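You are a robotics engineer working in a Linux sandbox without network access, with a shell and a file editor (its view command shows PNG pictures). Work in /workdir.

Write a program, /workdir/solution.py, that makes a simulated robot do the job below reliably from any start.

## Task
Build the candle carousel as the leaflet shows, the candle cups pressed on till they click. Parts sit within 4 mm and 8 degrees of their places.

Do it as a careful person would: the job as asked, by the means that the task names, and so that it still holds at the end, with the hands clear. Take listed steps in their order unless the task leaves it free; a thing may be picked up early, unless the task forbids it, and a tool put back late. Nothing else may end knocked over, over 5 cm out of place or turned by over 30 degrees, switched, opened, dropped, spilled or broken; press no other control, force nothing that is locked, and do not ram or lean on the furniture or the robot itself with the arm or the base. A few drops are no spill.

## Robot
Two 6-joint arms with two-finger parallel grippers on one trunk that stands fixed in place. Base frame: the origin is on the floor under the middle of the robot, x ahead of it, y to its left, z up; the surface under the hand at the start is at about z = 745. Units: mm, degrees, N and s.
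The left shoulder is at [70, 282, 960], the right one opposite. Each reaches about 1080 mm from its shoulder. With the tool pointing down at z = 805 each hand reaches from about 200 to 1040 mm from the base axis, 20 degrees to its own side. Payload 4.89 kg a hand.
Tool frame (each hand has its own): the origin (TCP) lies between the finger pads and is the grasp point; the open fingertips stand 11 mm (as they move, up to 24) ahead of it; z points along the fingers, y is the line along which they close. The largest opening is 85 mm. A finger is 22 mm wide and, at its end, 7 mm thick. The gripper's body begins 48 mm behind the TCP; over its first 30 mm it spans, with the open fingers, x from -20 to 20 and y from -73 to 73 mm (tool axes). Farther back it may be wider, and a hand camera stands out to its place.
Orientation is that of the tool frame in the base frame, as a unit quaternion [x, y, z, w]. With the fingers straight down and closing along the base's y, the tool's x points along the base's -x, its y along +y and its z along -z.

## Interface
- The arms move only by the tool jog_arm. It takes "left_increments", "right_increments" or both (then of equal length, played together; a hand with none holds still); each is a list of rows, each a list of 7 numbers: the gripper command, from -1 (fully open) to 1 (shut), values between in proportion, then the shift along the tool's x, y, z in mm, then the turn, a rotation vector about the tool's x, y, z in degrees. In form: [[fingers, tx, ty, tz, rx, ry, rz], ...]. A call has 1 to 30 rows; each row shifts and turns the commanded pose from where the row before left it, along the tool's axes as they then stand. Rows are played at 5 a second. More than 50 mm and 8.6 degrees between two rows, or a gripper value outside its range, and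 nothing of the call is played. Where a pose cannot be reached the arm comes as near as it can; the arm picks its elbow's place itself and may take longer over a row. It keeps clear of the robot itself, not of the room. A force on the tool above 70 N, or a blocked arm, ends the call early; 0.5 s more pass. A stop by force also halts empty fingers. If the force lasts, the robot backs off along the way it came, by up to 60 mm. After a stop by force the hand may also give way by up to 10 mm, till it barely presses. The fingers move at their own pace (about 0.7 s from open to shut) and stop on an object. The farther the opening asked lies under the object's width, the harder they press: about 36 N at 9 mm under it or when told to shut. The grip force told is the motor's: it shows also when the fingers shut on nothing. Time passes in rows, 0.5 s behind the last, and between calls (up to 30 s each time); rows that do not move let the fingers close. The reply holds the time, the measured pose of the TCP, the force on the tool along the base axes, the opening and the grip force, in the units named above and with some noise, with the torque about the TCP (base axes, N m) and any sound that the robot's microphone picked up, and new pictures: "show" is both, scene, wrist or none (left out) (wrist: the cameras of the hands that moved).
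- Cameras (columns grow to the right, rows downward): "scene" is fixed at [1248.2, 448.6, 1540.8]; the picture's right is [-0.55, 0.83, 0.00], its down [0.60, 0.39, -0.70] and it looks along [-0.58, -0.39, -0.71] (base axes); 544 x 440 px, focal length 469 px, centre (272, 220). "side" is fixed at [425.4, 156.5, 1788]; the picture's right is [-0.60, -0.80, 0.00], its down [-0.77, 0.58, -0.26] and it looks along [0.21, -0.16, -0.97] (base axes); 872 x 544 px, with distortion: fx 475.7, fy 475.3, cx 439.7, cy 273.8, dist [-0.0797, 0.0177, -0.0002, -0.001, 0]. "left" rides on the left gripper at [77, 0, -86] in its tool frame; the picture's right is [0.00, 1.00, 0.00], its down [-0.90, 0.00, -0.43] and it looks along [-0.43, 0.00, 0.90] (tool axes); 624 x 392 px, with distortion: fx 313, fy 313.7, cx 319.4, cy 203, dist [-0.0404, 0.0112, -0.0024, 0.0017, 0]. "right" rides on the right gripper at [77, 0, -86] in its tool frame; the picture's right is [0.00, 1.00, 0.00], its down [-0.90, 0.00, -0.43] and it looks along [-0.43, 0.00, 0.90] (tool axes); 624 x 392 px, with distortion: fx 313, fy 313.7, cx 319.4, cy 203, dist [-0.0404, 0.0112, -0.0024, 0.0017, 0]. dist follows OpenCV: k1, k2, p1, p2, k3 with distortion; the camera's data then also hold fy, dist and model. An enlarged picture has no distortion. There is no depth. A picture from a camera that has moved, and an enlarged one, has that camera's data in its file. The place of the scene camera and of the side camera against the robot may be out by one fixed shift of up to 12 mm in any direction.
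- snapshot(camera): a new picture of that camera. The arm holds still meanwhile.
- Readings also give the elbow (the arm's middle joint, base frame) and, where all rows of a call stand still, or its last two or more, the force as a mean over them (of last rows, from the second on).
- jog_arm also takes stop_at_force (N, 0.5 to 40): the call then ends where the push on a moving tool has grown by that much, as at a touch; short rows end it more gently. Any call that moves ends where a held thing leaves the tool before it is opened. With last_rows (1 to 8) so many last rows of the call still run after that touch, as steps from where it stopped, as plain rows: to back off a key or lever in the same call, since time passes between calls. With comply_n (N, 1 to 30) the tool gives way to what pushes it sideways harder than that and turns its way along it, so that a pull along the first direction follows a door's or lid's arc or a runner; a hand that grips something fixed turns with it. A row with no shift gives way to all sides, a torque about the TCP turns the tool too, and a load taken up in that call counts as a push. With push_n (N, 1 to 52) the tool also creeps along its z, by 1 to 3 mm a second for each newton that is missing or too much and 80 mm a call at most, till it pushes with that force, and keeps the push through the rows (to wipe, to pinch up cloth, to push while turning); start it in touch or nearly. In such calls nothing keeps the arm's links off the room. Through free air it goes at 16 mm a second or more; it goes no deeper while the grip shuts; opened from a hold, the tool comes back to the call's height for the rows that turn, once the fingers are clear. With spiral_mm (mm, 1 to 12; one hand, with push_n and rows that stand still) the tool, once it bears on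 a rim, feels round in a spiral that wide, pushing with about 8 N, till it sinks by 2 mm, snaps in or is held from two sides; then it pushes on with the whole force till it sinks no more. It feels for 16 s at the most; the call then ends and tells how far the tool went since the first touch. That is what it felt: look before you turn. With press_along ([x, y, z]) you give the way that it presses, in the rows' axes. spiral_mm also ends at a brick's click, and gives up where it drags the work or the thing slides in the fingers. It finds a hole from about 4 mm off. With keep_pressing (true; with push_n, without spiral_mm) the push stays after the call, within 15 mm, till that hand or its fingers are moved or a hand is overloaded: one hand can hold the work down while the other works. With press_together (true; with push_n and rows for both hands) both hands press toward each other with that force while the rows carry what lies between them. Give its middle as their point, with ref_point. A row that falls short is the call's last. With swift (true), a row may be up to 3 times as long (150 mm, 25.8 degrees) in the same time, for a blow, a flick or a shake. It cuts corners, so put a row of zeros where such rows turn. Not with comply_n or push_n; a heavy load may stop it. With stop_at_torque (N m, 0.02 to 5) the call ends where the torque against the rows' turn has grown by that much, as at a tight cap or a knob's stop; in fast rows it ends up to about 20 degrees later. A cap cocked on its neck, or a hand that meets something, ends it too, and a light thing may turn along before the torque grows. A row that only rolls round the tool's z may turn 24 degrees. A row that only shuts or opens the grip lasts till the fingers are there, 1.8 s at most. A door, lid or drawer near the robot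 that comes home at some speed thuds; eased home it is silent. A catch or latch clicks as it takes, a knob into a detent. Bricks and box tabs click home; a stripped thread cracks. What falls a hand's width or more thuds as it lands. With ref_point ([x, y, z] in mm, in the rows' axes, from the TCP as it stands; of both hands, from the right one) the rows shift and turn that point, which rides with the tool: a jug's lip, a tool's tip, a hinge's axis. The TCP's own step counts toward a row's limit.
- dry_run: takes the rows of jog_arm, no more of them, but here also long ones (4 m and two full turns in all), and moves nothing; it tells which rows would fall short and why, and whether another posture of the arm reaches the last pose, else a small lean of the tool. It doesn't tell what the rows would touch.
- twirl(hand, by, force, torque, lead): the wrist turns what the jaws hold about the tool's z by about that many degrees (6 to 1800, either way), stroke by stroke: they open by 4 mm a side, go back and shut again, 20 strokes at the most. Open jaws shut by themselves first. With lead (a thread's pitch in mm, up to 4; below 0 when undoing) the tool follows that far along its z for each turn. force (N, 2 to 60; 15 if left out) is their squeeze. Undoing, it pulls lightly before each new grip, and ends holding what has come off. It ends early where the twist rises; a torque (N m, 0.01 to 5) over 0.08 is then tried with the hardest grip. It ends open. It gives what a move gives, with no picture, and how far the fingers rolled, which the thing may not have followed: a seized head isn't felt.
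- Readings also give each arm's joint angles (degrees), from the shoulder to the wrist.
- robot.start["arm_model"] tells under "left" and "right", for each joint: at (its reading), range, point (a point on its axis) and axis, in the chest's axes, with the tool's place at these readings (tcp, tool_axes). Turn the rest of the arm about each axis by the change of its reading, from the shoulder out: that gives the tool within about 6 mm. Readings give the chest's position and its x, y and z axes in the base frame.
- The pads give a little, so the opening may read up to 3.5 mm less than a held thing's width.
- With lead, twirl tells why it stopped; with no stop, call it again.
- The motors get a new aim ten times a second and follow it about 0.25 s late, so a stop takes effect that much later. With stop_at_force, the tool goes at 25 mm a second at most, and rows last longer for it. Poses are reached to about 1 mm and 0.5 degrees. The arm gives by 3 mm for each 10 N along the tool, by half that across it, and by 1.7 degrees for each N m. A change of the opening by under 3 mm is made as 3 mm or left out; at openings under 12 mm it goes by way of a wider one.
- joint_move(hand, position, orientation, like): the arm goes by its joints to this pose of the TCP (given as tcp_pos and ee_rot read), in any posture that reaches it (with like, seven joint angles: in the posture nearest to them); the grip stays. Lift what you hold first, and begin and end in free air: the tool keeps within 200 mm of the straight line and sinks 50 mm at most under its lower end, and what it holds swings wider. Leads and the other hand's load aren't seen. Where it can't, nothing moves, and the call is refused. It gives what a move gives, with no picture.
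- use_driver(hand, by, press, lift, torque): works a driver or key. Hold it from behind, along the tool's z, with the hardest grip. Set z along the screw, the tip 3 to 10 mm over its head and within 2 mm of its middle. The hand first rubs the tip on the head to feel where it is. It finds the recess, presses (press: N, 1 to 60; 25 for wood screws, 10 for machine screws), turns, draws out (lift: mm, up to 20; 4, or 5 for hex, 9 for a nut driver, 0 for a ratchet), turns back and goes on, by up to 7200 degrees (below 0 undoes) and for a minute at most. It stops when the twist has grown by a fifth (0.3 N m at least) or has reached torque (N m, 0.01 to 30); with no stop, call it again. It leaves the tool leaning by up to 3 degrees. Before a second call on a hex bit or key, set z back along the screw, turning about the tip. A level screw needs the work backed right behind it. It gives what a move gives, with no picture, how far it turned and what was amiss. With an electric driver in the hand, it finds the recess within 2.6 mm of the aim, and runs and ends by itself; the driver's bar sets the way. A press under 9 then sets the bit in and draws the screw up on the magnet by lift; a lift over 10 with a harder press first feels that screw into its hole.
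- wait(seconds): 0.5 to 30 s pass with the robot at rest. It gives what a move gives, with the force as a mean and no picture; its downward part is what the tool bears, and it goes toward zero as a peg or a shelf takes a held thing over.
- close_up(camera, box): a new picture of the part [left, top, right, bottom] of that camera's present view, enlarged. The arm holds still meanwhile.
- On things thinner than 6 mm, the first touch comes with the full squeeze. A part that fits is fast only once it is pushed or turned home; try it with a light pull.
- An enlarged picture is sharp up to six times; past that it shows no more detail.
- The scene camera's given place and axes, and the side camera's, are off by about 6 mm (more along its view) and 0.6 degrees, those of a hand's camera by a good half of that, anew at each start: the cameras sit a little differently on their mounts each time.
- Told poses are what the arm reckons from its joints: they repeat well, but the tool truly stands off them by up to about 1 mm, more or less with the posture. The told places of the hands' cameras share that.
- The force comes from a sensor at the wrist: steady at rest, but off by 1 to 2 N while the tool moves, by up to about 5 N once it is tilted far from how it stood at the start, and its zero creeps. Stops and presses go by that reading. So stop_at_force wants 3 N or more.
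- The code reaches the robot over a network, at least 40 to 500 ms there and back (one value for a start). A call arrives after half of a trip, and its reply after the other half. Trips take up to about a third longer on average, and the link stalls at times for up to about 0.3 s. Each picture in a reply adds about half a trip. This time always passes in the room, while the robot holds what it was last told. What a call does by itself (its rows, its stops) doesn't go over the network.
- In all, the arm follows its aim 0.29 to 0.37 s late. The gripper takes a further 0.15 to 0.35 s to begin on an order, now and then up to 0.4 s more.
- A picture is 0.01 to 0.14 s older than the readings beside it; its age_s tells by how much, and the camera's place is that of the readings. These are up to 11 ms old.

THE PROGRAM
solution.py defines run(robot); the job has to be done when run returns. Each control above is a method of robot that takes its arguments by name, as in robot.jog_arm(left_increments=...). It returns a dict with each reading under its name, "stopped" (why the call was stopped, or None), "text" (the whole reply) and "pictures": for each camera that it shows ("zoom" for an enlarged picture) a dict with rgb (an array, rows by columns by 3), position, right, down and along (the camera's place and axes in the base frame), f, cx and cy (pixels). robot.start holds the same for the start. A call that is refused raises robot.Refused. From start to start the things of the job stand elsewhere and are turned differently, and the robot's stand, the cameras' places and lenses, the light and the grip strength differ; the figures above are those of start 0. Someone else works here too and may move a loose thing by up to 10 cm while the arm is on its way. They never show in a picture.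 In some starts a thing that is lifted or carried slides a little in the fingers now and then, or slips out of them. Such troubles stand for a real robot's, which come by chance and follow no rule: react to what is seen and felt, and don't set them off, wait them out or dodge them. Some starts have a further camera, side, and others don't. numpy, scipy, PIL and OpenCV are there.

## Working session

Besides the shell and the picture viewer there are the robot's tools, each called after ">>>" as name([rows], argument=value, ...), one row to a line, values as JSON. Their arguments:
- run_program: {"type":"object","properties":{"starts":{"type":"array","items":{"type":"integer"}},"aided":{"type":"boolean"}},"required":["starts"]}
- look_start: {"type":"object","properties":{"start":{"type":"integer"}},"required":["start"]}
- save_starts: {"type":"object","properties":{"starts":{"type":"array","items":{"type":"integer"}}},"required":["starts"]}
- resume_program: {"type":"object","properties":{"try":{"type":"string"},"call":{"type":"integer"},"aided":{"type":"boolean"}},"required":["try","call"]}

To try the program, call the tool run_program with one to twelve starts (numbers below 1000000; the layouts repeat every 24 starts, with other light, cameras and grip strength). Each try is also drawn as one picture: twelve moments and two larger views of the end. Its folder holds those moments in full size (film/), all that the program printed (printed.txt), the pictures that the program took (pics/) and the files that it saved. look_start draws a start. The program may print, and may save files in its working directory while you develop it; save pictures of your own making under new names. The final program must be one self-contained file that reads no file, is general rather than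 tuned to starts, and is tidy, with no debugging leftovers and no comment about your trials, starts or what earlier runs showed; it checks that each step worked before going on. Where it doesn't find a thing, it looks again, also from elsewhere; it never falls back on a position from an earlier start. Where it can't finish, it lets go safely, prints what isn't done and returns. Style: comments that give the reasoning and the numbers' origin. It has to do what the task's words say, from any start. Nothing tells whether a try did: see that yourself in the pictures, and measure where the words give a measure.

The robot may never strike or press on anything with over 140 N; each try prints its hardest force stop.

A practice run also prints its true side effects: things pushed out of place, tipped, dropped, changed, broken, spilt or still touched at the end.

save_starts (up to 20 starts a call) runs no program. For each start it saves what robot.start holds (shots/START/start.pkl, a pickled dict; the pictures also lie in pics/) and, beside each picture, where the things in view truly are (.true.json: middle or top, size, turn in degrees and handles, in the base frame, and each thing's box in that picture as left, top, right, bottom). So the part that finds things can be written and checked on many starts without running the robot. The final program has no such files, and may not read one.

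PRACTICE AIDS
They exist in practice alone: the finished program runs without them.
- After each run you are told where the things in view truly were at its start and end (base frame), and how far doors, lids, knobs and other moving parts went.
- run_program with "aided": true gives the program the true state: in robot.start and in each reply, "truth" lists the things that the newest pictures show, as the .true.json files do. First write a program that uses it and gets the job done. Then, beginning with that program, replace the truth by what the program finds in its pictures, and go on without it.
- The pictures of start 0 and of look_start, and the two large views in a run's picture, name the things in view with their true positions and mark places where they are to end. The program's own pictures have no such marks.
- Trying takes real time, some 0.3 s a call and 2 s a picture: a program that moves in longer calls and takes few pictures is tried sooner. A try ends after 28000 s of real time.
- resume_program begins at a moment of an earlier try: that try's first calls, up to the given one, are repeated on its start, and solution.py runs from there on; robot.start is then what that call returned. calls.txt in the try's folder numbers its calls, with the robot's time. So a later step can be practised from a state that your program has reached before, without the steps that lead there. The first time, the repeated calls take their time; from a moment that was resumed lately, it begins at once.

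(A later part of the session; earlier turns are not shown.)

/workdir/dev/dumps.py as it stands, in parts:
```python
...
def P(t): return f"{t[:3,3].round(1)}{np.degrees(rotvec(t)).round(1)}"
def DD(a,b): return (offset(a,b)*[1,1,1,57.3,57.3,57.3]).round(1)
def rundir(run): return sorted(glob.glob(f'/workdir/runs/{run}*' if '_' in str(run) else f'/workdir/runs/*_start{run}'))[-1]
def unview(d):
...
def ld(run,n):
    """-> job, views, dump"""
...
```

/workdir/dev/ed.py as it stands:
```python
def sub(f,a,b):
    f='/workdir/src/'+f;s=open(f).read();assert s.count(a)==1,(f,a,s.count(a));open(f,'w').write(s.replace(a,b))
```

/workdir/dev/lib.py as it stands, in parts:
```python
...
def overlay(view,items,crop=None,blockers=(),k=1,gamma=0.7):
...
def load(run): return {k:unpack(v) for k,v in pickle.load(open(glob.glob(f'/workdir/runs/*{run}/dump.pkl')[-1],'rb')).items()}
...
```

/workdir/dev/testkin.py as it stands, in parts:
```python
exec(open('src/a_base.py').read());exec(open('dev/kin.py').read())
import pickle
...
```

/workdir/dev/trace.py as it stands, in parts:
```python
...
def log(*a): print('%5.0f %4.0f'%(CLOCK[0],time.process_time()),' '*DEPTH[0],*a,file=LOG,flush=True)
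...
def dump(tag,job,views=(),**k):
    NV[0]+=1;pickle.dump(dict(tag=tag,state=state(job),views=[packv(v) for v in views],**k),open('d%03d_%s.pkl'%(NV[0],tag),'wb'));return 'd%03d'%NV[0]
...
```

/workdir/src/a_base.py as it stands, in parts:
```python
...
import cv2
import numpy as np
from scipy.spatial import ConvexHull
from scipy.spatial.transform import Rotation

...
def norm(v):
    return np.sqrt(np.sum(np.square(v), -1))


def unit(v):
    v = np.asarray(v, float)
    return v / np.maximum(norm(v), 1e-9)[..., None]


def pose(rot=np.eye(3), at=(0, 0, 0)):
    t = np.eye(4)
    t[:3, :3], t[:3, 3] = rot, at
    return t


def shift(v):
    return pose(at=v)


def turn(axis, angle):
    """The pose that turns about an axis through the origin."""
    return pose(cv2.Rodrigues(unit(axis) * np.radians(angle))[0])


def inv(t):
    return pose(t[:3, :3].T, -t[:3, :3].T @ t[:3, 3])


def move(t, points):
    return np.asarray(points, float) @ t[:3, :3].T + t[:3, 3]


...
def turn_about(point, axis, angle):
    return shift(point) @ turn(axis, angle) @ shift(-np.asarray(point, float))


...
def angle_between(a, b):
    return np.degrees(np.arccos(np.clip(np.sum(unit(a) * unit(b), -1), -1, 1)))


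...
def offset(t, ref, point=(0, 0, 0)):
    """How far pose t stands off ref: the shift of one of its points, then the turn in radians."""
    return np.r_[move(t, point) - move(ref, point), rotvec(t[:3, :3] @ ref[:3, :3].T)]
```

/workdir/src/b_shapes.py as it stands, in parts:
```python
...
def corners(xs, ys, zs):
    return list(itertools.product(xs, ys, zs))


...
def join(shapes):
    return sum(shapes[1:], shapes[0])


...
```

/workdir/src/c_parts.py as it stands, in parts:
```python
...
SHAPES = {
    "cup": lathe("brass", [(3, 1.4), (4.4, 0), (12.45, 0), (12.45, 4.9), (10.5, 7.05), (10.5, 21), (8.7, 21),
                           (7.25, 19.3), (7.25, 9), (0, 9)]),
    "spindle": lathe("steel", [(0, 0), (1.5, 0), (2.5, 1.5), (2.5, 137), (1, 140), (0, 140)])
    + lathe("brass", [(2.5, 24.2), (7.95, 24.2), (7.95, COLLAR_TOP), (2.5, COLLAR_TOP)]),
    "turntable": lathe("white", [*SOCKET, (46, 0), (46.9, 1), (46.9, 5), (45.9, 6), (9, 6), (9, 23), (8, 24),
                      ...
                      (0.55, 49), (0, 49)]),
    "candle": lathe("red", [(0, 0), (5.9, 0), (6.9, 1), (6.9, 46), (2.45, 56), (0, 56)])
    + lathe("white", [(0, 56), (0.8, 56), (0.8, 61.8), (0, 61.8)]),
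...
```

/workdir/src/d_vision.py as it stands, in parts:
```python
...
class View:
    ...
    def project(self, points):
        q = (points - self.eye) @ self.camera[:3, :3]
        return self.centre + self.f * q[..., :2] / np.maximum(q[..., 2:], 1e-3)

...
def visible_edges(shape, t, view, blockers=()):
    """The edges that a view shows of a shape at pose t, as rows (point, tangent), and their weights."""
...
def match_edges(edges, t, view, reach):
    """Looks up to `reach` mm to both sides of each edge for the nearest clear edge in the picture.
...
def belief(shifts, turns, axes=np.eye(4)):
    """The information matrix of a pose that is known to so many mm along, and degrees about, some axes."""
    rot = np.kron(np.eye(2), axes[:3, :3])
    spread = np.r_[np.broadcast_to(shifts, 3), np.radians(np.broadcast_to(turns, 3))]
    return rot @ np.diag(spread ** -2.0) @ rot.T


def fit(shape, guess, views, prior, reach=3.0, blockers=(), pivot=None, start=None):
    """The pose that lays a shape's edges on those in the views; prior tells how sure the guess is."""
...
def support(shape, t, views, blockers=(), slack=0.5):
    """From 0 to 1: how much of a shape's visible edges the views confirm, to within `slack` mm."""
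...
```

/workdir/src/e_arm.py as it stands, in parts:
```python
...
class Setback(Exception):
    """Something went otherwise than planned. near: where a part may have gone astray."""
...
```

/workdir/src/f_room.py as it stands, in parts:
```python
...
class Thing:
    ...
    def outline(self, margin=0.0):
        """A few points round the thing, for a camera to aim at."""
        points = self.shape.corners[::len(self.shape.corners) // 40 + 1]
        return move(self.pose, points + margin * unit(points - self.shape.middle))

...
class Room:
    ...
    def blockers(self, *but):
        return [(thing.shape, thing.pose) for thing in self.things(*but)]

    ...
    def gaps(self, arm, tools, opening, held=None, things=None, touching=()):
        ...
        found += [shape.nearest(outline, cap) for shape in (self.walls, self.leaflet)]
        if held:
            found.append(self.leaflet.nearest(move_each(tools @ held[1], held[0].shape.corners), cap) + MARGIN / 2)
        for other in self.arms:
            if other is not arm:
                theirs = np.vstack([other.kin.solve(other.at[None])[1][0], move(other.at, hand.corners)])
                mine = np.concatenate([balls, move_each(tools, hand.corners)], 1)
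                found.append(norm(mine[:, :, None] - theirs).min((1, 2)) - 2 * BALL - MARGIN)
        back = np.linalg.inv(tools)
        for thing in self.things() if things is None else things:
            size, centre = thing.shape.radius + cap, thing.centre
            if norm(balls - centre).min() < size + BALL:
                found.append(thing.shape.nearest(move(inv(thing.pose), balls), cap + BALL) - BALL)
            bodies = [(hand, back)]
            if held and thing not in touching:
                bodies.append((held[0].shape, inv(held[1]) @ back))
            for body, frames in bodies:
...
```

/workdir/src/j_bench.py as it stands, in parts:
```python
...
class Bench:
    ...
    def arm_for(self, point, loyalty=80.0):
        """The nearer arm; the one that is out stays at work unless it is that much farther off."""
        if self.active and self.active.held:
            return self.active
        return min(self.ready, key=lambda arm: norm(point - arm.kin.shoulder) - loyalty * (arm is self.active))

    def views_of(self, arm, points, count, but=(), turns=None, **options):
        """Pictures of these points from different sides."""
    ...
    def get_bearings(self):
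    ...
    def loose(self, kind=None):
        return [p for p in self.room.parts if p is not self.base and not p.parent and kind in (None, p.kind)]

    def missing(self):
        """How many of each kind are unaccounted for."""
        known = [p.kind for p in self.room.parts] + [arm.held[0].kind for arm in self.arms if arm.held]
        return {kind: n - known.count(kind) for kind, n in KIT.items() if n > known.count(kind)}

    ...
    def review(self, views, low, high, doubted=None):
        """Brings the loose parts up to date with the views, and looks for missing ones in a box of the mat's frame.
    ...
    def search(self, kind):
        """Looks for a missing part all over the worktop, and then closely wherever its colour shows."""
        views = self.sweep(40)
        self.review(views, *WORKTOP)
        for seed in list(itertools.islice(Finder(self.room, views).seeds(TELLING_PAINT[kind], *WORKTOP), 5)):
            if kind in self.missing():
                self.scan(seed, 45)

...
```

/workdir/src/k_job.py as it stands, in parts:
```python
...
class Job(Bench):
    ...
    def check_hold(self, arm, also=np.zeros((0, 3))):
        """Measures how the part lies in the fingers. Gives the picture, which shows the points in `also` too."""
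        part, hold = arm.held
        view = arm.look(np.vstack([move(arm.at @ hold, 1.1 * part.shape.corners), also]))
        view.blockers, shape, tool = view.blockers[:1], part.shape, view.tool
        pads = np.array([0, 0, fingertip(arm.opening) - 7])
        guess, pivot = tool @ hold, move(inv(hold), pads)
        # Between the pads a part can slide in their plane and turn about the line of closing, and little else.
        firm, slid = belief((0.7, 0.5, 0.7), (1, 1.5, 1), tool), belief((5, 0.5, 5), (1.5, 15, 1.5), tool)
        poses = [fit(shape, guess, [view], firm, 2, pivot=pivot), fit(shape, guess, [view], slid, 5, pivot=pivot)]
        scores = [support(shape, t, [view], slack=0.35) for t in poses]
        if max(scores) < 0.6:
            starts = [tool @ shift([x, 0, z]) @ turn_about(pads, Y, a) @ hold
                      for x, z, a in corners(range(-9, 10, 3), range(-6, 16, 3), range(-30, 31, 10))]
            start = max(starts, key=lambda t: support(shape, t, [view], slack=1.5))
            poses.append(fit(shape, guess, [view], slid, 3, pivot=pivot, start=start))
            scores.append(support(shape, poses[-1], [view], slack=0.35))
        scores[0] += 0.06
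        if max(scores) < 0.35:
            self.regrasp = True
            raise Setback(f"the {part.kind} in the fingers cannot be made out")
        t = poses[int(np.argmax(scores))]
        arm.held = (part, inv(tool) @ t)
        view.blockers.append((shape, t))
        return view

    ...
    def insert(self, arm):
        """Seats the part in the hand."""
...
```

View /workdir/tmp/a.png

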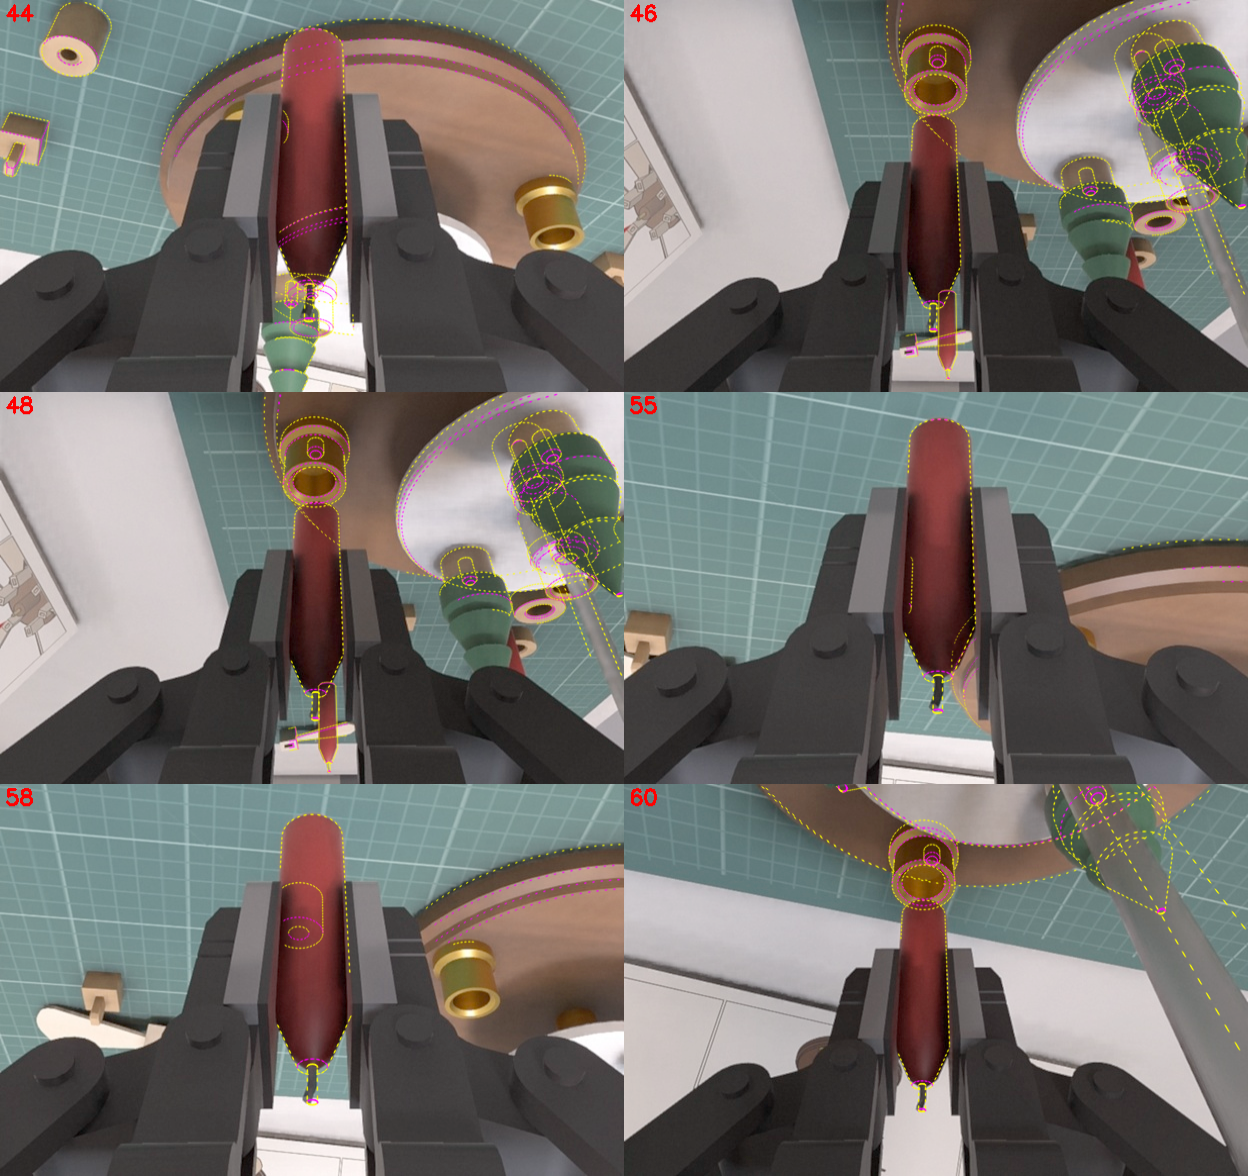

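```bash
cd /workdir && python3 - <<'E'
import re,glob,numpy as np
for f in sorted(glob.glob('runs/01[56]*/log.txt')):
    kind=None;out=[]
    for l in open(f):
        m=re.search(r'plan (\w+)\[',l)
        if m: kind=m.group(1)
        m=re.search(r'hold \[(.*?)\] sup (\S+) w (\S+) (d\d+)',l)
        if m:
            v=np.array(m.group(1).split(),float)
            if np.abs(v[:3]).max()>1.1 or np.abs(v[3:]).max()>1.5 or float(m.group(2))<.6: out.append(f'{kind} {v} {m.group(2)} {m.group(4)}')
        if 'TEXT' in l and 'snap' not in l: out.append(l.strip()[:150])
        if '!!' in l and 'no grasp' not in l: out.append(l.strip()[:150])
    print(f);print('\n'.join('   '+o for o in out[:14]))
E
cut -c1-160 runs/016_start19/log.txt | grep -v "follow\|creep 6\|hold\|NO PLAN\|no grasp\|sits" | sed -n '1,110p'
```

```text
runs/015_start1/log.txt

runs/015_start22/log.txt

runs/015_start8/log.txt
   287   28   !! Setback a cup is no longer where it was
   303   30   !! Setback the left arm finds no way
   309   31   !! Setback the left arm finds no way
   333   31      TEXT heard: thud / stopped in row 17 (left hand): the held thing left the tool; the commanded pose is now the measured one
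   333   31   !! Setback a cup has slipped out of the fingers
   337   31       TEXT heard: thud
   397   37   !! Setback no cup can be found
   476   44   !! Setback no cup can be found
   528   49   !! Setback no cup can be found
   600   57   !! Setback a cup is no longer where it was
   670   65   !! Setback no cup can be found
   731   72   !! Setback no cup can be found
   791   77   !! Setback no cup can be found
   856   83   !! Setback no cup can be found
runs/016_start1/log.txt

runs/016_start19/log.txt
   turntable [-0.1  0.4  0.1 -2.9 -0.   4.1] 0.51 d024
   candle [-1.6 -0.1  4.1  0.3  5.3 -0.1] 0.77 d046
   candle [-1.4  0.1  4.2  0.   5.6  0. ] 0.72 d060
   candle [-0.4  0.4  3.9  0.6  4.5  0. ] 0.70 d072
   candle [-2.  -0.1  3.7  0.2  1.5  0.1] 0.73 d079
runs/016_start22/log.txt
   turntable [ 0.4  0.2  0.4  0.1 -0.1 -0. ] 0.43 d024
   turntable [ 0.   0.1 -0.1  0.1 -0.2 -0.2] 0.44 d026
   candle [-1.9 -0.2  4.2 -0.5  6.5  0.1] 0.66 d044
   candle [-2.  -0.   4.9 -0.4  5.4  0.1] 0.68 d060
   candle [-1.8 -0.   4.5 -0.4  5.2  0.1] 0.68 d074
   candle [ 0.9 -0.1  1.2  0.1 -0.2 -0. ] 0.64 d076
runs/016_start3/log.txt
   301   30   !! Setback a cup is no longer where it was
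   turntable [ 0.9 -0.1  0.1  2.3  0.1  3.4] 0.78 d027
   candle [-0.8  0.   1.8 -0.2  1.7  0. ] 0.70 d049
    0    2  > get_bearings 
   55    3   creep 3 False off [ 0.3 -0.2  4.4  0.1  0.2 -0.2] F [-0.2 -0.2  0.7] w 0.0
   55    3   calibrated left True [0.3 0.1 5. ][-0.1  0.2  0.3] bias [0. 0. 0.] base [810.8 -10.1 753.7][-0. -0.  0.]
  107    4   creep 3 False off [ 0.3  0.2  4.8 -0.1 -0.  -0.2] F [-0.2  0.2 -0.2] w 0.0
  107    4   calibrated right True [-0.5 -1.1  1.3][-0.  -0.2  0. ] bias [ 0.1  0.7 -0.6] base [810.8 -10.1 753.7][-0. -0.  0.]
  196   23   review d001 24 gone [] new ['vane[ 875 -324  761]t29', 'vane[853 247 764]t27', 'vane[ 778 -211  759]t27', 'vane[715 146 765]t29', 'vane[ 865 -160  
  196   23  > fetch cup d002 call 91
  221   24   review d003 3 gone [] new [] moved [] missing {}
  221   24   plan cup[651 -52 764]t0 left pitch 15 tip [1.8 0.  8.6] w 21 34 tilts 15 15 target 0 of 3 0.5s
  237   24  > insert left d005 call 104
  255   25   creep 5 False off [ 0.1 -0.1  9.1  0.   0.   0.3] F [0.1 0.1 1.7] w 20.4
  256   25   go True off [ 0.2 -0.3  6. ] F [-2.1  1.1  9.5] w 20.4
  258   25      TEXT heard: snap
  258   25   go True off [ 0.2 -0.1  5.3] F [-2.6  2.6 11.1] w 20.4
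  259   25   go True off [ 0.2 -0.2 -0.7] F [-1.8  1.4  4.3] w 20.4
  266   25  > fetch cup d007 call 120
  273   25   review d008 3 gone [] new [] moved [] missing {}
  273   26   plan cup[802 376 764]t1 left pitch 15 tip [1.8 0.  8.6] w 21 34 tilts 16 15 target 0 of 2 0.2s
  288   26  > insert left d010 call 133
  307   27   creep 5 False off [ 0.5 -0.3 10.1 -0.1  0.  -0.3] F [ 0.8  0.1 -0.3] w 20.9
  309   27   go True off [ 0.1 -0.2  7.4] F [ 1.   2.3 11.4] w 20.9
  310   27   go False off [ 0.3 -0.3  8.9] F [-1.9  1.3 16.8] w 20.9
  312   27      TEXT heard: snap
  312   27   go False off [ 0.4 -0.3  8.4] F [-3.6  1.4 19.3] w 20.9
  314   27   go True off [ 0.4 -0.4 -0.6] F [0.4 1.7 7.5] w 20.9
  320   27  > fetch cup d012 call 150
  327   28   review d013 3 gone [] new [] moved [] missing {}
  327   28   plan cup[645 213 764]t0 left pitch 0 tip [-0.   0.   7.5] w 21 34 tilts 0 0 target 0 of 1 0.4s
  341   28  > insert left d015 call 163
  360   30   creep 5 False off [-0.3 -0.   9.9 -0.1 -0.1  0.2] F [0.  0.3 0. ] w 20.9
  361   30   go True off [-0.1 -0.2  7.2] F [-3.3  2.2 12.8] w 20.9
  363   30   go False off [ 0.  -0.2  8.6] F [-4.7  2.4 17.3] w 20.9
  364   30      TEXT heard: snap
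  364   30   go False off [ 0.3 -0.4  8. ] F [-2.5  2.  19.6] w 20.9
  366   30   go True off [ 0.4 -0.4 -1. ] F [ 1.3 -0.5  6.9] w 20.9
  374   30  > fetch spindle d017 call 180
  388   30   review d018 3 gone [] new [] moved [] missing {}
  388   30   plan spindle[ 767 -143  824]t1 right pitch 0 tip [ -0.   0. 113.] w 5 18 tilts 1 0 target 0 of 1 0.2s
  402   31  > insert right d020 call 194
  419   31   creep 5 False off [ 0.1  0.5  4.6 -0.  -0.1 -0. ] F [-0.2  0.5  0.2] w 4.8
  428   32   verified spindle[812  -8 841]t1
  428   32  > fetch turntable d022 call 210
  442   33   review d023 3 gone [] new [] moved [] missing {}
  442   38   plan turntable[663 371 766]t0 left pitch 30 tip [ 2.3  8.7 15.5] w 18 31 tilts 30 31 target 0 of 1 4.5s
  463   40  > insert left d025 call 224
  488   40   creep 5 False off [ 0.3  0.2  5.9  0.2  0.  -0.1] F [ 0.1 -0.2  1. ] w 16.8
  502   42   verified turntable[812 -10 812]t1
  502   42  > fetch tree d027 call 242
  518   43   review d028 3 gone [] new [] moved [] missing {}
  518   43   plan tree[673 -95 778]t0 right pitch 15 tip [2.1 0.  8.1] w 21.8 35 tilts 15 14 target 1 of 3 0.3s
  533   43  > insert right d030 call 256
  552   45   creep 5 False off [ 0.5  0.5  3.3  0.2  0.1 -0.2] F [-0.7  1.1  1.2] w 21.6
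  563   48   verified tree[829 -39 829]t1
  563   48  > fetch tree d032 call 271
  574   48   review d033 3 gone [] new [] moved [] missing {}
  574   48   plan tree[ 863 -394  778]t0 right pitch 0 tip [-0.  0.  8.] w 21.8 35 tilts 0 1 target 1 of 2 0.2s
  588   48  > insert right d035 call 284
  613   53   creep 5 False off [ 0.5  0.2  9.4  0.1 -0.2  0.1] F [0.6 2.1 1.8] w 21.6
  615   53   creep 8 False off [ 0.4  0.3  3.4 -0.   0.   0.1] F [0.4 1.4 0.8] w 21.6
  625   56   verified tree[830  18 830]t1
  625   56  > fetch tree d037 call 301
  635   56   review d038 3 gone [] new [] moved [] missing {}
  635   56   plan tree[ 951 -255  769]t0 right pitch 15 tip [ 8.3  0.  11.9] w 21.8 35 tilts 15 14 target 0 of 1 0.2s
  650   57  > insert right d040 call 314
  669   61   creep 5 False off [-0.3  0.1  3.5 -0.   0.  -0.1] F [-0.6  0.3  1.5] w 22.1
  680   65   verified tree[778  -9 829]t1
  680   65  > fetch candle d042 call 329
  698   65   review d043 3 gone [] new [] moved [] missing {}
  698   66   plan candle[853 340 785]t0 left pitch 15 tip [ 3.7  0.  22.1] w 13.8 27 tilts 15 15 target 0 of 3 0.4s
  714   66  > insert left d045 call 343
  726   67  > insert left d047 call 350
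  745   67   creep 5 False off [ 0.3  0.1 13.6 -0.  -0.   0.3] F [0.1 1.1 0.9] w 13.9
  747   67   creep 8 False off [ 0.3  0.1 13.6 -0.1 -0.  -0.2] F [0.2 0.8 0.9] w 13.9
  749   67   creep 12 False off [ 0.4  0.3 13.5 -0.1 -0.  -0.2] F [-0.1  0.7  1.6] w 13.9
  749   67  > insert left d049 call 363
  767   68   creep 5 False off [ 0.   0.5 13.7  0.1  0.1 -0.1] F [0.  0.6 1.1] w 13.9
  769   68   creep 8 False off [ 0.   0.6 13.7  0.2  0.2 -0.1] F [0.6 0.5 0.8] w 13.9
  771   68   creep 12 False off [-0.1  0.8 13.7  0.3  0.3 -0.1] F [0.6 0.7 0.6] w 13.9
  771   68  > insert left d051 call 376
  788   69   creep 5 False off [ 0.2  0.1 13.5 -0.2  0.1 -0.1] F [0.3 0.4 1. ] w 13.9
  790   69   creep 8 False off [ 0.2  0.2 13.5 -0.2  0.1 -0.1] F [0.1 0.6 0.9] w 13.9
  792   69   creep 12 False off [ 0.3  0.4 13.5 -0.2  0.1 -0.1] F [0.5 0.5 1.6] w 13.9
  792   69  > insert left d053 call 389
  792   69  > put_down d054 call 389
  809   69   creep 4 False off [-0.2  0.   4.7 -0.2 -0.   0. ] F [0.3 0.6 0.7] w 13.9
  814   69  > fetch candle d056 call 397
  822   70   review d057 3 gone [] new [] moved [] missing {}
  822   70   plan candle[748 398 785]t0 left pitch 15 tip [ 3.7  0.  22.1] w 13.8 27 tilts 15 15 target 0 of 3 0.4s
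  837   70  > insert left d059 call 410
  847   71  > insert left d061 call 417
  866   71   creep 5 False off [ 0.   0.2 13.7  0.2 -0.1  0.2] F [-0.2  1.2  1.5] w 13.9
  868   71   creep 8 False off [ 0.   0.3 13.7  0.3 -0.2  0.2] F [0.5 0.9 0.8] w 13.9
  870   71   creep 12 False off [ 0.   0.5 13.7  0.3 -0.2  0.2] F [-0.2  0.8  1.4] w 13.9
  870   71  > insert left d063 call 430
  888   72   creep 5 False off [ 0.3  0.6 13.2 -0.1 -0.1 -0.2] F [0.6 0.6 1.6] w 13.9
  890   72   creep 8 False off [ 0.3  0.7 13.2 -0.1 -0.1 -0.2] F [0.7 0.8 1.2] w 13.9
  892   72   creep 12 False off [ 0.2  0.8 13.2 -0.1 -0.1 -0.2] F [0.3 0.5 2.2] w 13.9
  892   72  > insert left d065 call 443
  909   73   creep 5 False off [ 0.2 -0.1 13.6  0.   0.2 -0.1] F [0.3 0.5 1.1] w 13.9
  911   73   creep 8 False off [ 0.2  0.1 13.6  0.   0.2 -0.1] F [0.2 0.9 1.6] w 13.9
  913   73   creep 12 False off [ 0.2  0.3 13.6  0.   0.2 -0.1] F [0.6 0.8 1.4] w 13.9
  913   73  > insert left d067 call 456
  913   73  > put_down d068 call 456
  928   73   creep 4 False off [ 0.3 -0.3  5.   0.   0.2  0.1] F [-0.3  0.8  0.7] w 13.9
  933   73  > fetch candle d070 call 464
  941   73   review d071 3 gone [] new [] moved [('candle[668  71 785]t0', [-3.0, 1.0, 4.0, -0.0, -0.0, 2.0])] missing {}
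  941   74   plan candle[668  71 785]t0 left pitch 15 tip [ 3.7  0.  22.1] w 13.8 27 tilts 15 15 target 0 of 3 0.5s
  955   74  > insert left d073 call 477
  974   75   creep 5 False off [ 0.5  0.5 12.9  0.3 -0.2  0.1] F [0.4 1.2 0.1] w 13.9
  976   75   creep 8 False off [ 1.   0.7 12.6 -0.2 -0.1  0.1] F [0.6 1.  0.5] w 13.9
```

```bash
cd /workdir/dev && export OMP_NUM_THREADS=1 OPENBLAS_NUM_THREADS=1; cat > t17.py <<'E'
from dumps import *
def crop(v,shape,t,k=3,items=None,pad=15,raw=False,gamma=.6):
    uv=v.project(move(t,shape.corners));lo=np.clip(uv.min(0)-pad,0,None).astype(int);hi=(uv.max(0)+pad).astype(int)
    im=overlay(v,[] if raw else (items or [(shape,t)]),k=k,gamma=gamma);return im[lo[1]*k:hi[1]*k,lo[0]*k:hi[0]*k]
def row(ims,out):
    H=max(i.shape[0] for i in ims);cv2.imwrite('/workdir/tmp/'+out,np.hstack([np.pad(i,((0,H-i.shape[0]),(0,4),(0,0))) for i in ims]))
if __name__=='__main__':
    ims=[]
    j,vs,D=ld('016_start22',44);v=vs[0];v.blockers=v.blockers[:1];sh=SHAPES['candle']
    for h in (D['was'],j.active.held[1]): ims.append(crop(v,sh,v.tool@h))
    j,vs,D=ld('016_start22',43);p=j.room.parts[D['doubted']];t=fit(sh,p.pose,vs,belief(3,8))
    for v in vs: ims.append(crop(v,sh,t,k=3))
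    print([support(sh,t,[v],slack=.35) for v in vs])
    row(ims,'a.png')
E
python3 t17.py
```

```text
[np.float64(0.826486195225403), np.float64(0.8360827265043601), np.float64(0.6360077230895644)]
```

View /workdir/tmp/a.png

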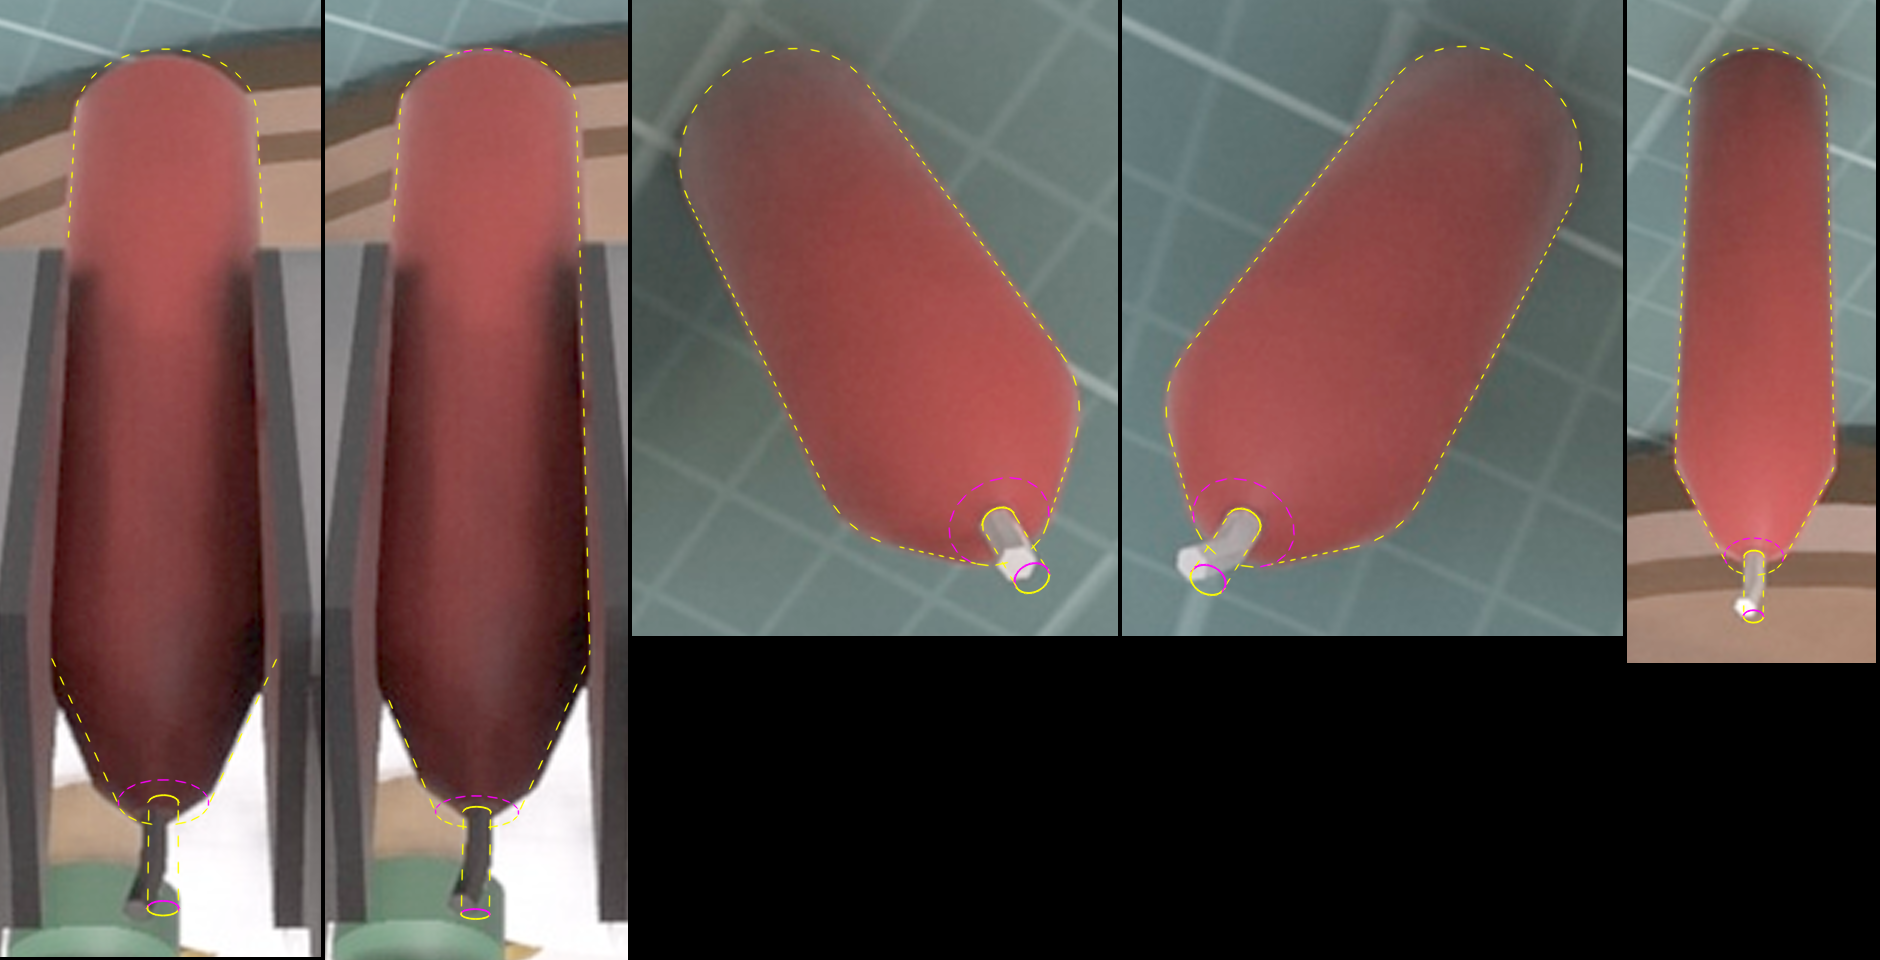

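```bash
cd /workdir/dev && export OMP_NUM_THREADS=1 OPENBLAS_NUM_THREADS=1; cat > t18.py <<'E'
from dumps import *
import collections
def groups(kind,runs):
    for rd in runs:
        for f in sorted(glob.glob(f'/workdir/runs/{rd}/d*_review.pkl')):
            D=pickle.load(open(f,'rb'))
            if D['doubted'] and len(D['views'])==3 and D['state']['parts'][D['doubted']][0]==kind:
                j,vs,D=ld(rd,int(os.path.basename(f)[1:4]));p=j.room.parts[D['doubted']];yield p.pose,vs,j.room.blockers(p)
def holds(kind,runs):
    for rd in runs:
        prev=None
        for f in sorted(glob.glob(f'/workdir/runs/{rd}/d*.pkl')):
            D=pickle.load(open(f,'rb'))
            if D['tag']=='hold' and prev=='review' and [a for a in D['state']['arms'] if a['held']][0]['held'][0]==kind:
                j,vs,D=ld(rd,int(os.path.basename(f)[1:4]));v=vs[0];v.blockers=v.blockers[:1];yield v.tool@D['was'],[v],[]
            prev=D['tag']
R=['016_start1','016_start3','016_start19','016_start22']
def resid(shape,data,priors):
    acc=collections.defaultdict(list);sups=[]
    for (t,vs,bl),prior in zip(data,priors):
        t=fit(shape,t,vs,prior,2,bl);sups.append(support(shape,t,vs,bl,.35))
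        for v in vs:
            e,w=visible_edges(shape,t,v,bl)
            if len(e)<6: continue
            pts,across,miss,clear=match_edges(e,t,v,1.0);a=across@t[:3,:3];out=unit(e[:,:3]*[1,1,0]);r=norm(e[:,:2]);circ=np.abs(e[:,5])<.05
            ar=np.sum(a*out,1)
            for k in np.flatnonzero(clear>.5): acc[('ring' if circ[k] else 'side',round(e[k,2]*2)/2 if circ[k] else round(e[k,2]/1.5)*1.5,round(r[k],1) if circ[k] else 0)].append((ar[k],a[k,2],miss[k],r[k]))
    for k in sorted(acc):
        A=np.array(acc[k])
        if len(A)<25: continue
        if k[0]=='ring':
            w=np.ones(len(A))
            for _ in range(5): x=np.linalg.lstsq(A[:,:2]*w[:,None],A[:,2]*w,rcond=None)[0];w=1/np.sqrt(1+((A[:,2]-A[:,:2]@x)/.2)**2)
            print('  ',k,len(A),'dr dz',x.round(2))
        else: print('  ',k[:2],len(A),'r %.2f dr %.2f'%(A[:,3].mean(),np.median(A[:,2]*np.sign(A[:,0]))))
    print('sups',np.round(sups,2))
if __name__=='__main__':
  for kind in sys.argv[1:]:
    print('==',kind);d=list(groups(kind,R));h=list(holds(kind,R))
    resid(SHAPES[kind],d+h,[belief(3,8)]*len(d)+[belief(.4,.5)]*len(h))
E
python3 t18.py candle tree
```

```text
== candleTraceback (most recent call last):
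  File "/workdir/dev/t18.py", line 39, in <module>
    print('==',kind);d=list(groups(kind,R));h=list(holds(kind,R))
                       ~~~~^^^^^^^^^^^^^^^^
  File "/workdir/dev/t18.py", line 8, in groups
    j,vs,D=ld(rd,int(os.path.basename(f)[1:4]));p=j.room.parts[D['doubted']];yield p.pose,vs,j.room.blockers(p)
                                                               ~^^^^^^^^^^^
KeyError: 'doubted'
```

```bash
cd /workdir/dev && export OMP_NUM_THREADS=1 OPENBLAS_NUM_THREADS=1; sed -i "s|f'/workdir/runs/{run}\*' if|f'/workdir/runs/{run}' if|" dumps.py; python3 t18.py candle tree
```

```text
== candle
   ('ring', 1.0, np.float64(6.9)) 763 dr dz [0.01 0.17]
   ('ring', 46.0, np.float64(6.9)) 319 dr dz [ 0.07 -0.17]
   ('ring', 56.0, np.float64(0.8)) 430 dr dz [0.06 0.07]
   ('ring', 56.0, np.float64(2.4)) 227 dr dz [ 0.47 -1.05]
   ('ring', 56.0, np.float64(2.5)) 29 dr dz [-0.24  0.6 ]
   ('ring', 62.0, np.float64(0.8)) 403 dr dz [-0.33  0.31]
   ('side', 1.5) 114 r 6.91 dr 0.08
   ('side', 3.0) 120 r 6.91 dr 0.08
   ('side', 4.5) 118 r 6.91 dr 0.07
   ('side', 6.0) 117 r 6.91 dr 0.06
   ('side', 7.5) 117 r 6.91 dr 0.02
   ('side', 9.0) 118 r 6.91 dr 0.01
   ('side', 10.5) 116 r 6.91 dr -0.00
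   ('side', 12.0) 111 r 6.91 dr -0.00
   ('side', 13.5) 108 r 6.91 dr 0.01
   ('side', 15.0) 101 r 6.91 dr 0.02
   ('side', 16.5) 98 r 6.91 dr 0.02
   ('side', 18.0) 98 r 6.91 dr -0.00
   ('side', 19.5) 97 r 6.91 dr -0.01
   ('side', 21.0) 98 r 6.91 dr -0.01
   ('side', 22.5) 97 r 6.91 dr 0.01
   ('side', 24.0) 97 r 6.91 dr 0.00
   ('side', 25.5) 97 r 6.91 dr -0.00
   ('side', 27.0) 97 r 6.91 dr 0.00
   ('side', 28.5) 97 r 6.91 dr 0.01
   ('side', 30.0) 96 r 6.91 dr -0.01
   ('side', 31.5) 95 r 6.91 dr -0.01
   ('side', 33.0) 93 r 6.91 dr -0.01
   ('side', 34.5) 94 r 6.91 dr -0.00
   ('side', 36.0) 92 r 6.91 dr 0.00
   ('side', 37.5) 90 r 6.91 dr 0.01
   ('side', 39.0) 92 r 6.91 dr -0.00
   ('side', 40.5) 92 r 6.91 dr -0.00
   ('side', 42.0) 92 r 6.91 dr 0.02
   ('side', 43.5) 91 r 6.91 dr 0.02
   ('side', 45.0) 92 r 6.91 dr 0.05
   ('side', 46.5) 98 r 6.63 dr -0.04
   ('side', 48.0) 106 r 6.07 dr -0.03
   ('side', 49.5) 106 r 5.52 dr -0.04
   ('side', 51.0) 212 r 4.68 dr -0.00
   ('side', 52.5) 105 r 3.85 dr 0.02
   ('side', 54.0) 106 r 3.29 dr 0.05
   ('side', 55.5) 97 r 2.73 dr -0.03
   ('side', 57.0) 103 r 0.80 dr 0.05
   ('side', 58.5) 107 r 0.80 dr 0.01
   ('side', 60.0) 89 r 0.80 dr 0.00
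   ('side', 61.5) 73 r 0.80 dr -0.03
sups [0.77 0.69 0.78 0.77 0.82 0.81 0.85 0.77 0.78 0.7  0.64 0.76 0.34 0.55 0.73 0.72 0.7  0.69 0.7  0.72 0.72 0.7  0.71 0.58 0.7  0.79 0.58 0.71 0.7  0.68]
== tree
   ('ring', 0.0, np.float64(8.5)) 720 dr dz [0.08 0.08]
   ('ring', 12.0, np.float64(10.9)) 873 dr dz [-0.04  0.09]
   ('ring', 20.0, np.float64(10.9)) 1200 dr dz [ 0.02 -0.08]
   ('ring', 24.5, np.float64(8.0)) 48 dr dz [1.19 0.21]
   ('ring', 25.0, np.float64(9.7)) 657 dr dz [0.02 0.03]
   ('ring', 34.0, np.float64(5.2)) 39 dr dz [1.31 0.44]
   ('ring', 35.0, np.float64(7.1)) 591 dr dz [0.   0.01]
   ('ring', 49.0, np.float64(0.6)) 389 dr dz [-0.    0.06]
   ('side', 0.0) 53 r 8.52 dr 0.13
   ('side', 3.0) 40 r 8.52 dr 0.01
   ('side', 12.0) 75 r 10.92 dr -0.11
   ('side', 13.5) 76 r 10.92 dr -0.08
   ('side', 15.0) 78 r 10.92 dr -0.10
   ('side', 16.5) 77 r 10.92 dr -0.09
   ('side', 18.0) 76 r 10.92 dr -0.09
   ('side', 19.5) 76 r 10.92 dr -0.04
   ('side', 25.5) 59 r 9.39 dr -0.02
   ('side', 27.0) 38 r 8.75 dr 0.02
   ('side', 36.0) 93 r 6.81 dr -0.01
   ('side', 37.5) 188 r 5.92 dr -0.02
   ('side', 39.0) 94 r 5.02 dr -0.02
   ('side', 40.5) 93 r 4.43 dr -0.03
   ('side', 42.0) 93 r 3.83 dr -0.02
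   ('side', 43.5) 94 r 3.23 dr -0.03
   ('side', 45.0) 93 r 2.64 dr -0.03
   ('side', 46.5) 185 r 1.74 dr -0.02
   ('side', 48.0) 78 r 0.85 dr 0.03
sups [0.73 0.75 0.75 0.69 0.72 0.74 0.71 0.61 0.72 0.59 0.71 0.75 0.72 0.75 0.79 0.81 0.81 0.77 0.74 0.72 0.79 0.73 0.77 0.75]
```

```bash
cd /workdir/dev && export OMP_NUM_THREADS=1 OPENBLAS_NUM_THREADS=1; cat > t19.py <<'E'
from dumps import *
j,v,D=ld('016_start22',88);arm=j.active
_r=Room.free_leg
def fl(s,arm,a,b,o):
    r=_r(s,arm,a,b,o);print('leg',P(a),P(b),r and len(r),r and DD(r[-1],b));return r
Room.free_leg=fl
try: j.insert(arm)
except Setback as e: print(e)
E
python3 t19.py 2>&1 | tail -20
```

```text
leg [ 664.4 -150.7  869.5][-13.9 164.    1.9] [889.8 -99.  896.7][-23.8 163.6   3.2] 6 [ 0.   0.   0.   5.2  8.3 13.6]
a candle has slipped out of the fingers
```

```bash
cd /workdir/dev && export OMP_NUM_THREADS=1 OPENBLAS_NUM_THREADS=1; python3 - <<'E'
from ed import sub
sub('a_base.py','''def inv(t):
    return pose(t[:3, :3].T, -t[:3, :3].T @ t[:3, 3])


''','')
sub('a_base.py','''import numpy as np
''','''import numpy as np
from numpy.linalg import inv
''')
sub('c_parts.py','[(0, 0), (5.9, 0), (6.9, 1), (6.9, 46), (2.45, 56), (0, 56)])','[(0, 0), (5.9, 0), (6.95, 1.1), (6.95, 45.9), (2.95, 54.9), (0.8, 56), (0, 56)])')
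sub('k_job.py','''        firm, slid = belief((0.7, 0.5, 0.7), (1, 1.5, 1), tool), belief((5, 0.5, 5), (1.5, 15, 1.5), tool)
        poses = [fit(shape, guess, [view], firm, 2, pivot=pivot), fit(shape, guess, [view], slid, 5, pivot=pivot)]
        scores = [support(shape, t, [view], slack=0.35) for t in poses]
        if max(scores) < 0.6:
            starts = [tool @ shift([x, 0, z]) @ turn_about(pads, Y, a) @ hold
                      for x, z, a in corners(range(-9, 10, 3), range(-6, 16, 3), range(-30, 31, 10))]
            start = max(starts, key=lambda t: support(shape, t, [view], slack=1.5))
            poses.append(fit(shape, guess, [view], slid, 3, pivot=pivot, start=start))
            scores.append(support(shape, poses[-1], [view], slack=0.35))
        scores[0] += 0.06
        if max(scores) < 0.35:
            self.regrasp = True
            raise Setback(f"the {part.kind} in the fingers cannot be made out")
        t = poses[int(np.argmax(scores))]
''','''        # One picture tells little along its line of sight, so the plainer story wins unless it fits clearly worse.
        plumb = tool @ turn(Y, -np.degrees(np.arctan2(tool[2, 0], -tool[2, 2])))
        firm, sagged = belief((0.7, 0.5, 0.7), 1, tool), belief((0.7, 0.5, 5), 1, plumb)
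        swung = belief((3, 0.5, 5), (1.5, 15, 1.5), plumb)
        poses = [fit(shape, guess, [view], prior, reach, pivot=pivot) for prior, reach in ((firm, 2), (sagged, 5), (swung, 5))]
        scores = [support(shape, t, [view], slack=0.35) for t in poses]
        if max(scores) < 0.6:
            starts = [tool @ shift([x, 0, z]) @ turn_about(pads, Y, a) @ hold
                      for x, z, a in corners(range(-9, 10, 3), range(-6, 16, 3), range(-30, 31, 10))]
            start = max(starts, key=lambda t: support(shape, t, [view], slack=1.5))
            poses.append(fit(shape, guess, [view], swung, 3, pivot=pivot, start=start))
            scores.append(support(shape, poses[-1], [view], slack=0.35))
        if max(scores) < 0.35:
            self.regrasp = True
            raise Setback(f"the {part.kind} in the fingers cannot be made out")
        t = poses[int(np.argmax(scores + np.array([0.13, 0.09, 0, 0])[:len(scores)]))]
''')
E
sed -i 's/np\.linalg\.inv(/inv(/g' ../src/*.py; grep -n "inv" ../src/a_base.py
cat > survey.py <<'E'
def build(self):
    self.get_bearings()
    for part in self.loose():
        if part in self.room.parts and (part.kind=='vane' or angle_between(part.pose[:3,2],Z)>10):
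            local=move(inv(self.room.mat),part.centre);was=part.pose
            self.review(self.views_of(self.arm_for(part.centre),part.outline(22),3,[part]),local-60,local+60,part)
    for kind in self.missing(): self.search(kind)
    log('final',dump('final',self))
Job.build=build
E
cat > t20.py <<'E'
from dumps import *
for rd in sys.argv[1:]:
  for f in sorted(glob.glob(f'/workdir/runs/{rd}/d*_hold.pkl')):
    n=int(os.path.basename(f)[1:4]);j,vs,D=ld(rd,n);arm=j.active;v=vs[0];k=arm.held[0].kind
    if k not in('candle','turntable'): continue
    if norm(offset(arm.held[1],D['was'])[:3])<1.5 and k=='candle': continue
    old=arm.held[1];arm.held=(arm.held[0],D['was']);arm.look=lambda p:v
    try: j.check_hold(arm)
    except Setback as e: print(e)
    v.blockers=v.blockers[:1];print(rd,n,k,DD(old,D['was']),DD(arm.held[1],D['was']),'%.2f'%support(SHAPES[k],v.tool@arm.held[1],[v],slack=.35))
E
python3 t20.py 016_start22 016_start19 016_start3; cd ..; python3 dev/build.py dev/trace.py dev/survey.py
```

```text
6:from numpy.linalg import inv
016_start22 24 turntable [ 0.4  0.2  0.4  0.1 -0.1 -0. ] [ 0.4  0.2  0.4  0.2 -0.1 -0.1] 0.43
016_start22 26 turntable [ 0.   0.1 -0.1  0.1 -0.2 -0.2] [ 0.   0.1 -0.   0.1 -0.2 -0.2] 0.44
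016_start22 44 candle [-1.9 -0.2  4.2 -0.5  6.5  0.1] [-0.3 -0.2 -0.2 -0.3 -0.1  0. ] 0.65
016_start22 60 candle [-2.  -0.   4.9 -0.4  5.4  0.1] [-0.4 -0.   0.4 -0.  -0.6 -0. ] 0.58
016_start22 74 candle [-1.8 -0.   4.5 -0.4  5.2  0.1] [-1.8 -0.1  4.2 -0.4  3.9  0. ] 0.71
016_start19 24 turntable [-0.1  0.4  0.1 -2.9 -0.   4.1] [-0.1  0.5  0.1  0.1  0.1 -0.5] 0.35
016_start19 26 turntable [ 0.1  0.2 -0.2 -0.3  0.3  0.5] [ 0.1  0.2 -0.2 -0.3  0.2  0.5] 0.71
016_start19 46 candle [-1.6 -0.1  4.1  0.3  5.3 -0.1] [-1.4 -0.1  3.7  0.4  4.5 -0.1] 0.80
016_start19 60 candle [-1.4  0.1  4.2  0.   5.6  0. ] [-1.3  0.1  3.8  0.   4.3  0. ] 0.73
016_start19 72 candle [-0.4  0.4  3.9  0.6  4.5  0. ] [ 0.7  0.1  0.7  0.7 -0.1 -0.1] 0.65
016_start19 79 candle [-2.  -0.1  3.7  0.2  1.5  0.1] [ 0.  -0.1  0.1  0.1  0.   0. ] 0.69
016_start3 27 turntable [ 0.9 -0.1  0.1  2.3  0.1  3.4] [ 0.9 -0.1  0.1  2.3  0.1  3.4] 0.78
016_start3 29 turntable [ 0.1  0.1 -0.1  0.1  0.1  0.3] [ 0.1  0.1 -0.1  0.1  0.1  0.3] 0.78
016_start3 49 candle [-0.8  0.   1.8 -0.2  1.7  0. ] [-0.4 -0.1  0.3 -0.1 -0.4 -0. ] 0.65
```

>>> run_program(starts=[0,2,4,5,6,7,9,10,11,12,13,14])

```text
start 0: the simulator could not run this start; take another

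start 2: the simulator could not run this start; take another

start 4: the simulator could not run this start; take another

start 5: the simulator could not run this start; take another

start 6: the program ran to its end; ended at 185 s after 109 calls; force stops 0; side effects: none; picture: runs/017_start6/film.png
truly, at the start (base frame, mm): chime candle middle [917.0, -278.0, 782.0], turned 159.0 degrees; chime candle middle [763.0, -584.0, 773.0], turned -43.0 degrees; chime candle middle [904.0, -197.0, 782.0], turned 24.0 degrees; spindle middle [511.0, -573.0, 824.0], turned -135.0 degrees; turntable middle [810.0, -201.0, 766.0], turned -135.0 degrees; fir tree middle [415.0, -493.0, 778.0], turned -100.0 degrees; fir tree middle [611.0, -710.0, 778.0], turned -172.0 degrees; fir tree middle [478.0, -839.0, 778.0], turned -43.0 degrees; fan hub middle [299.0, -681.0, 770.0], turned -173.0 degrees; fan vane middle [556.0, -350.0, 760.0], turned 47.0 degrees; fan vane middle [710.0, -379.0, 765.0], turned 81.0 degrees; fan vane middle [836.0, -406.0, 765.0], turned -42.0 degrees; fan vane middle [418.0, -723.0, 760.0], turned -121.0 degrees; fan vane middle [540.0, -686.0, 760.0], turned -94.0 degrees; fan vane middle [535.0, -811.0, 756.0], turned -152.0 degrees; finial middle [448.0, -541.0, 770.0], turned -156.0 degrees
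truly, at the end (base frame, mm): chime candle middle [917.0, -278.0, 782.0], turned 159.0 degrees; chime candle middle [763.0, -584.0, 773.0], turned -43.0 degrees; chime candle middle [904.0, -197.0, 782.0], turned 24.0 degrees; spindle middle [511.0, -573.0, 824.0], turned -135.0 degrees; turntable middle [810.0, -201.0, 766.0], turned -135.0 degrees; fir tree middle [415.0, -493.0, 778.0], turned -100.0 degrees; fir tree middle [611.0, -710.0, 778.0], turned -172.0 degrees; fir tree middle [478.0, -839.0, 778.0], turned -43.0 degrees; fan hub middle [299.0, -681.0, 770.0], turned -173.0 degrees; fan vane middle [556.0, -350.0, 760.0], turned 47.0 degrees; fan vane middle [710.0, -379.0, 765.0], turned 81.0 degrees; fan vane middle [836.0, -406.0, 765.0], turned -42.0 degrees; fan vane middle [418.0, -723.0, 760.0], turned -121.0 degrees; fan vane middle [540.0, -686.0, 760.0], turned -94.0 degrees; fan vane middle [535.0, -811.0, 756.0], turned -152.0 degrees; finial middle [448.0, -541.0, 770.0], turned -156.0 degrees
The carousel is built.

start 7: the simulator could not run this start; take another

start 9: the simulator could not run this start; take another

start 10: the simulator could not run this start; take another

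start 11: the simulator could not run this start; take another

start 12: the simulator could not run this start; take another

start 13: the simulator could not run this start; take another

start 14: the simulator could not run this start; take another
```

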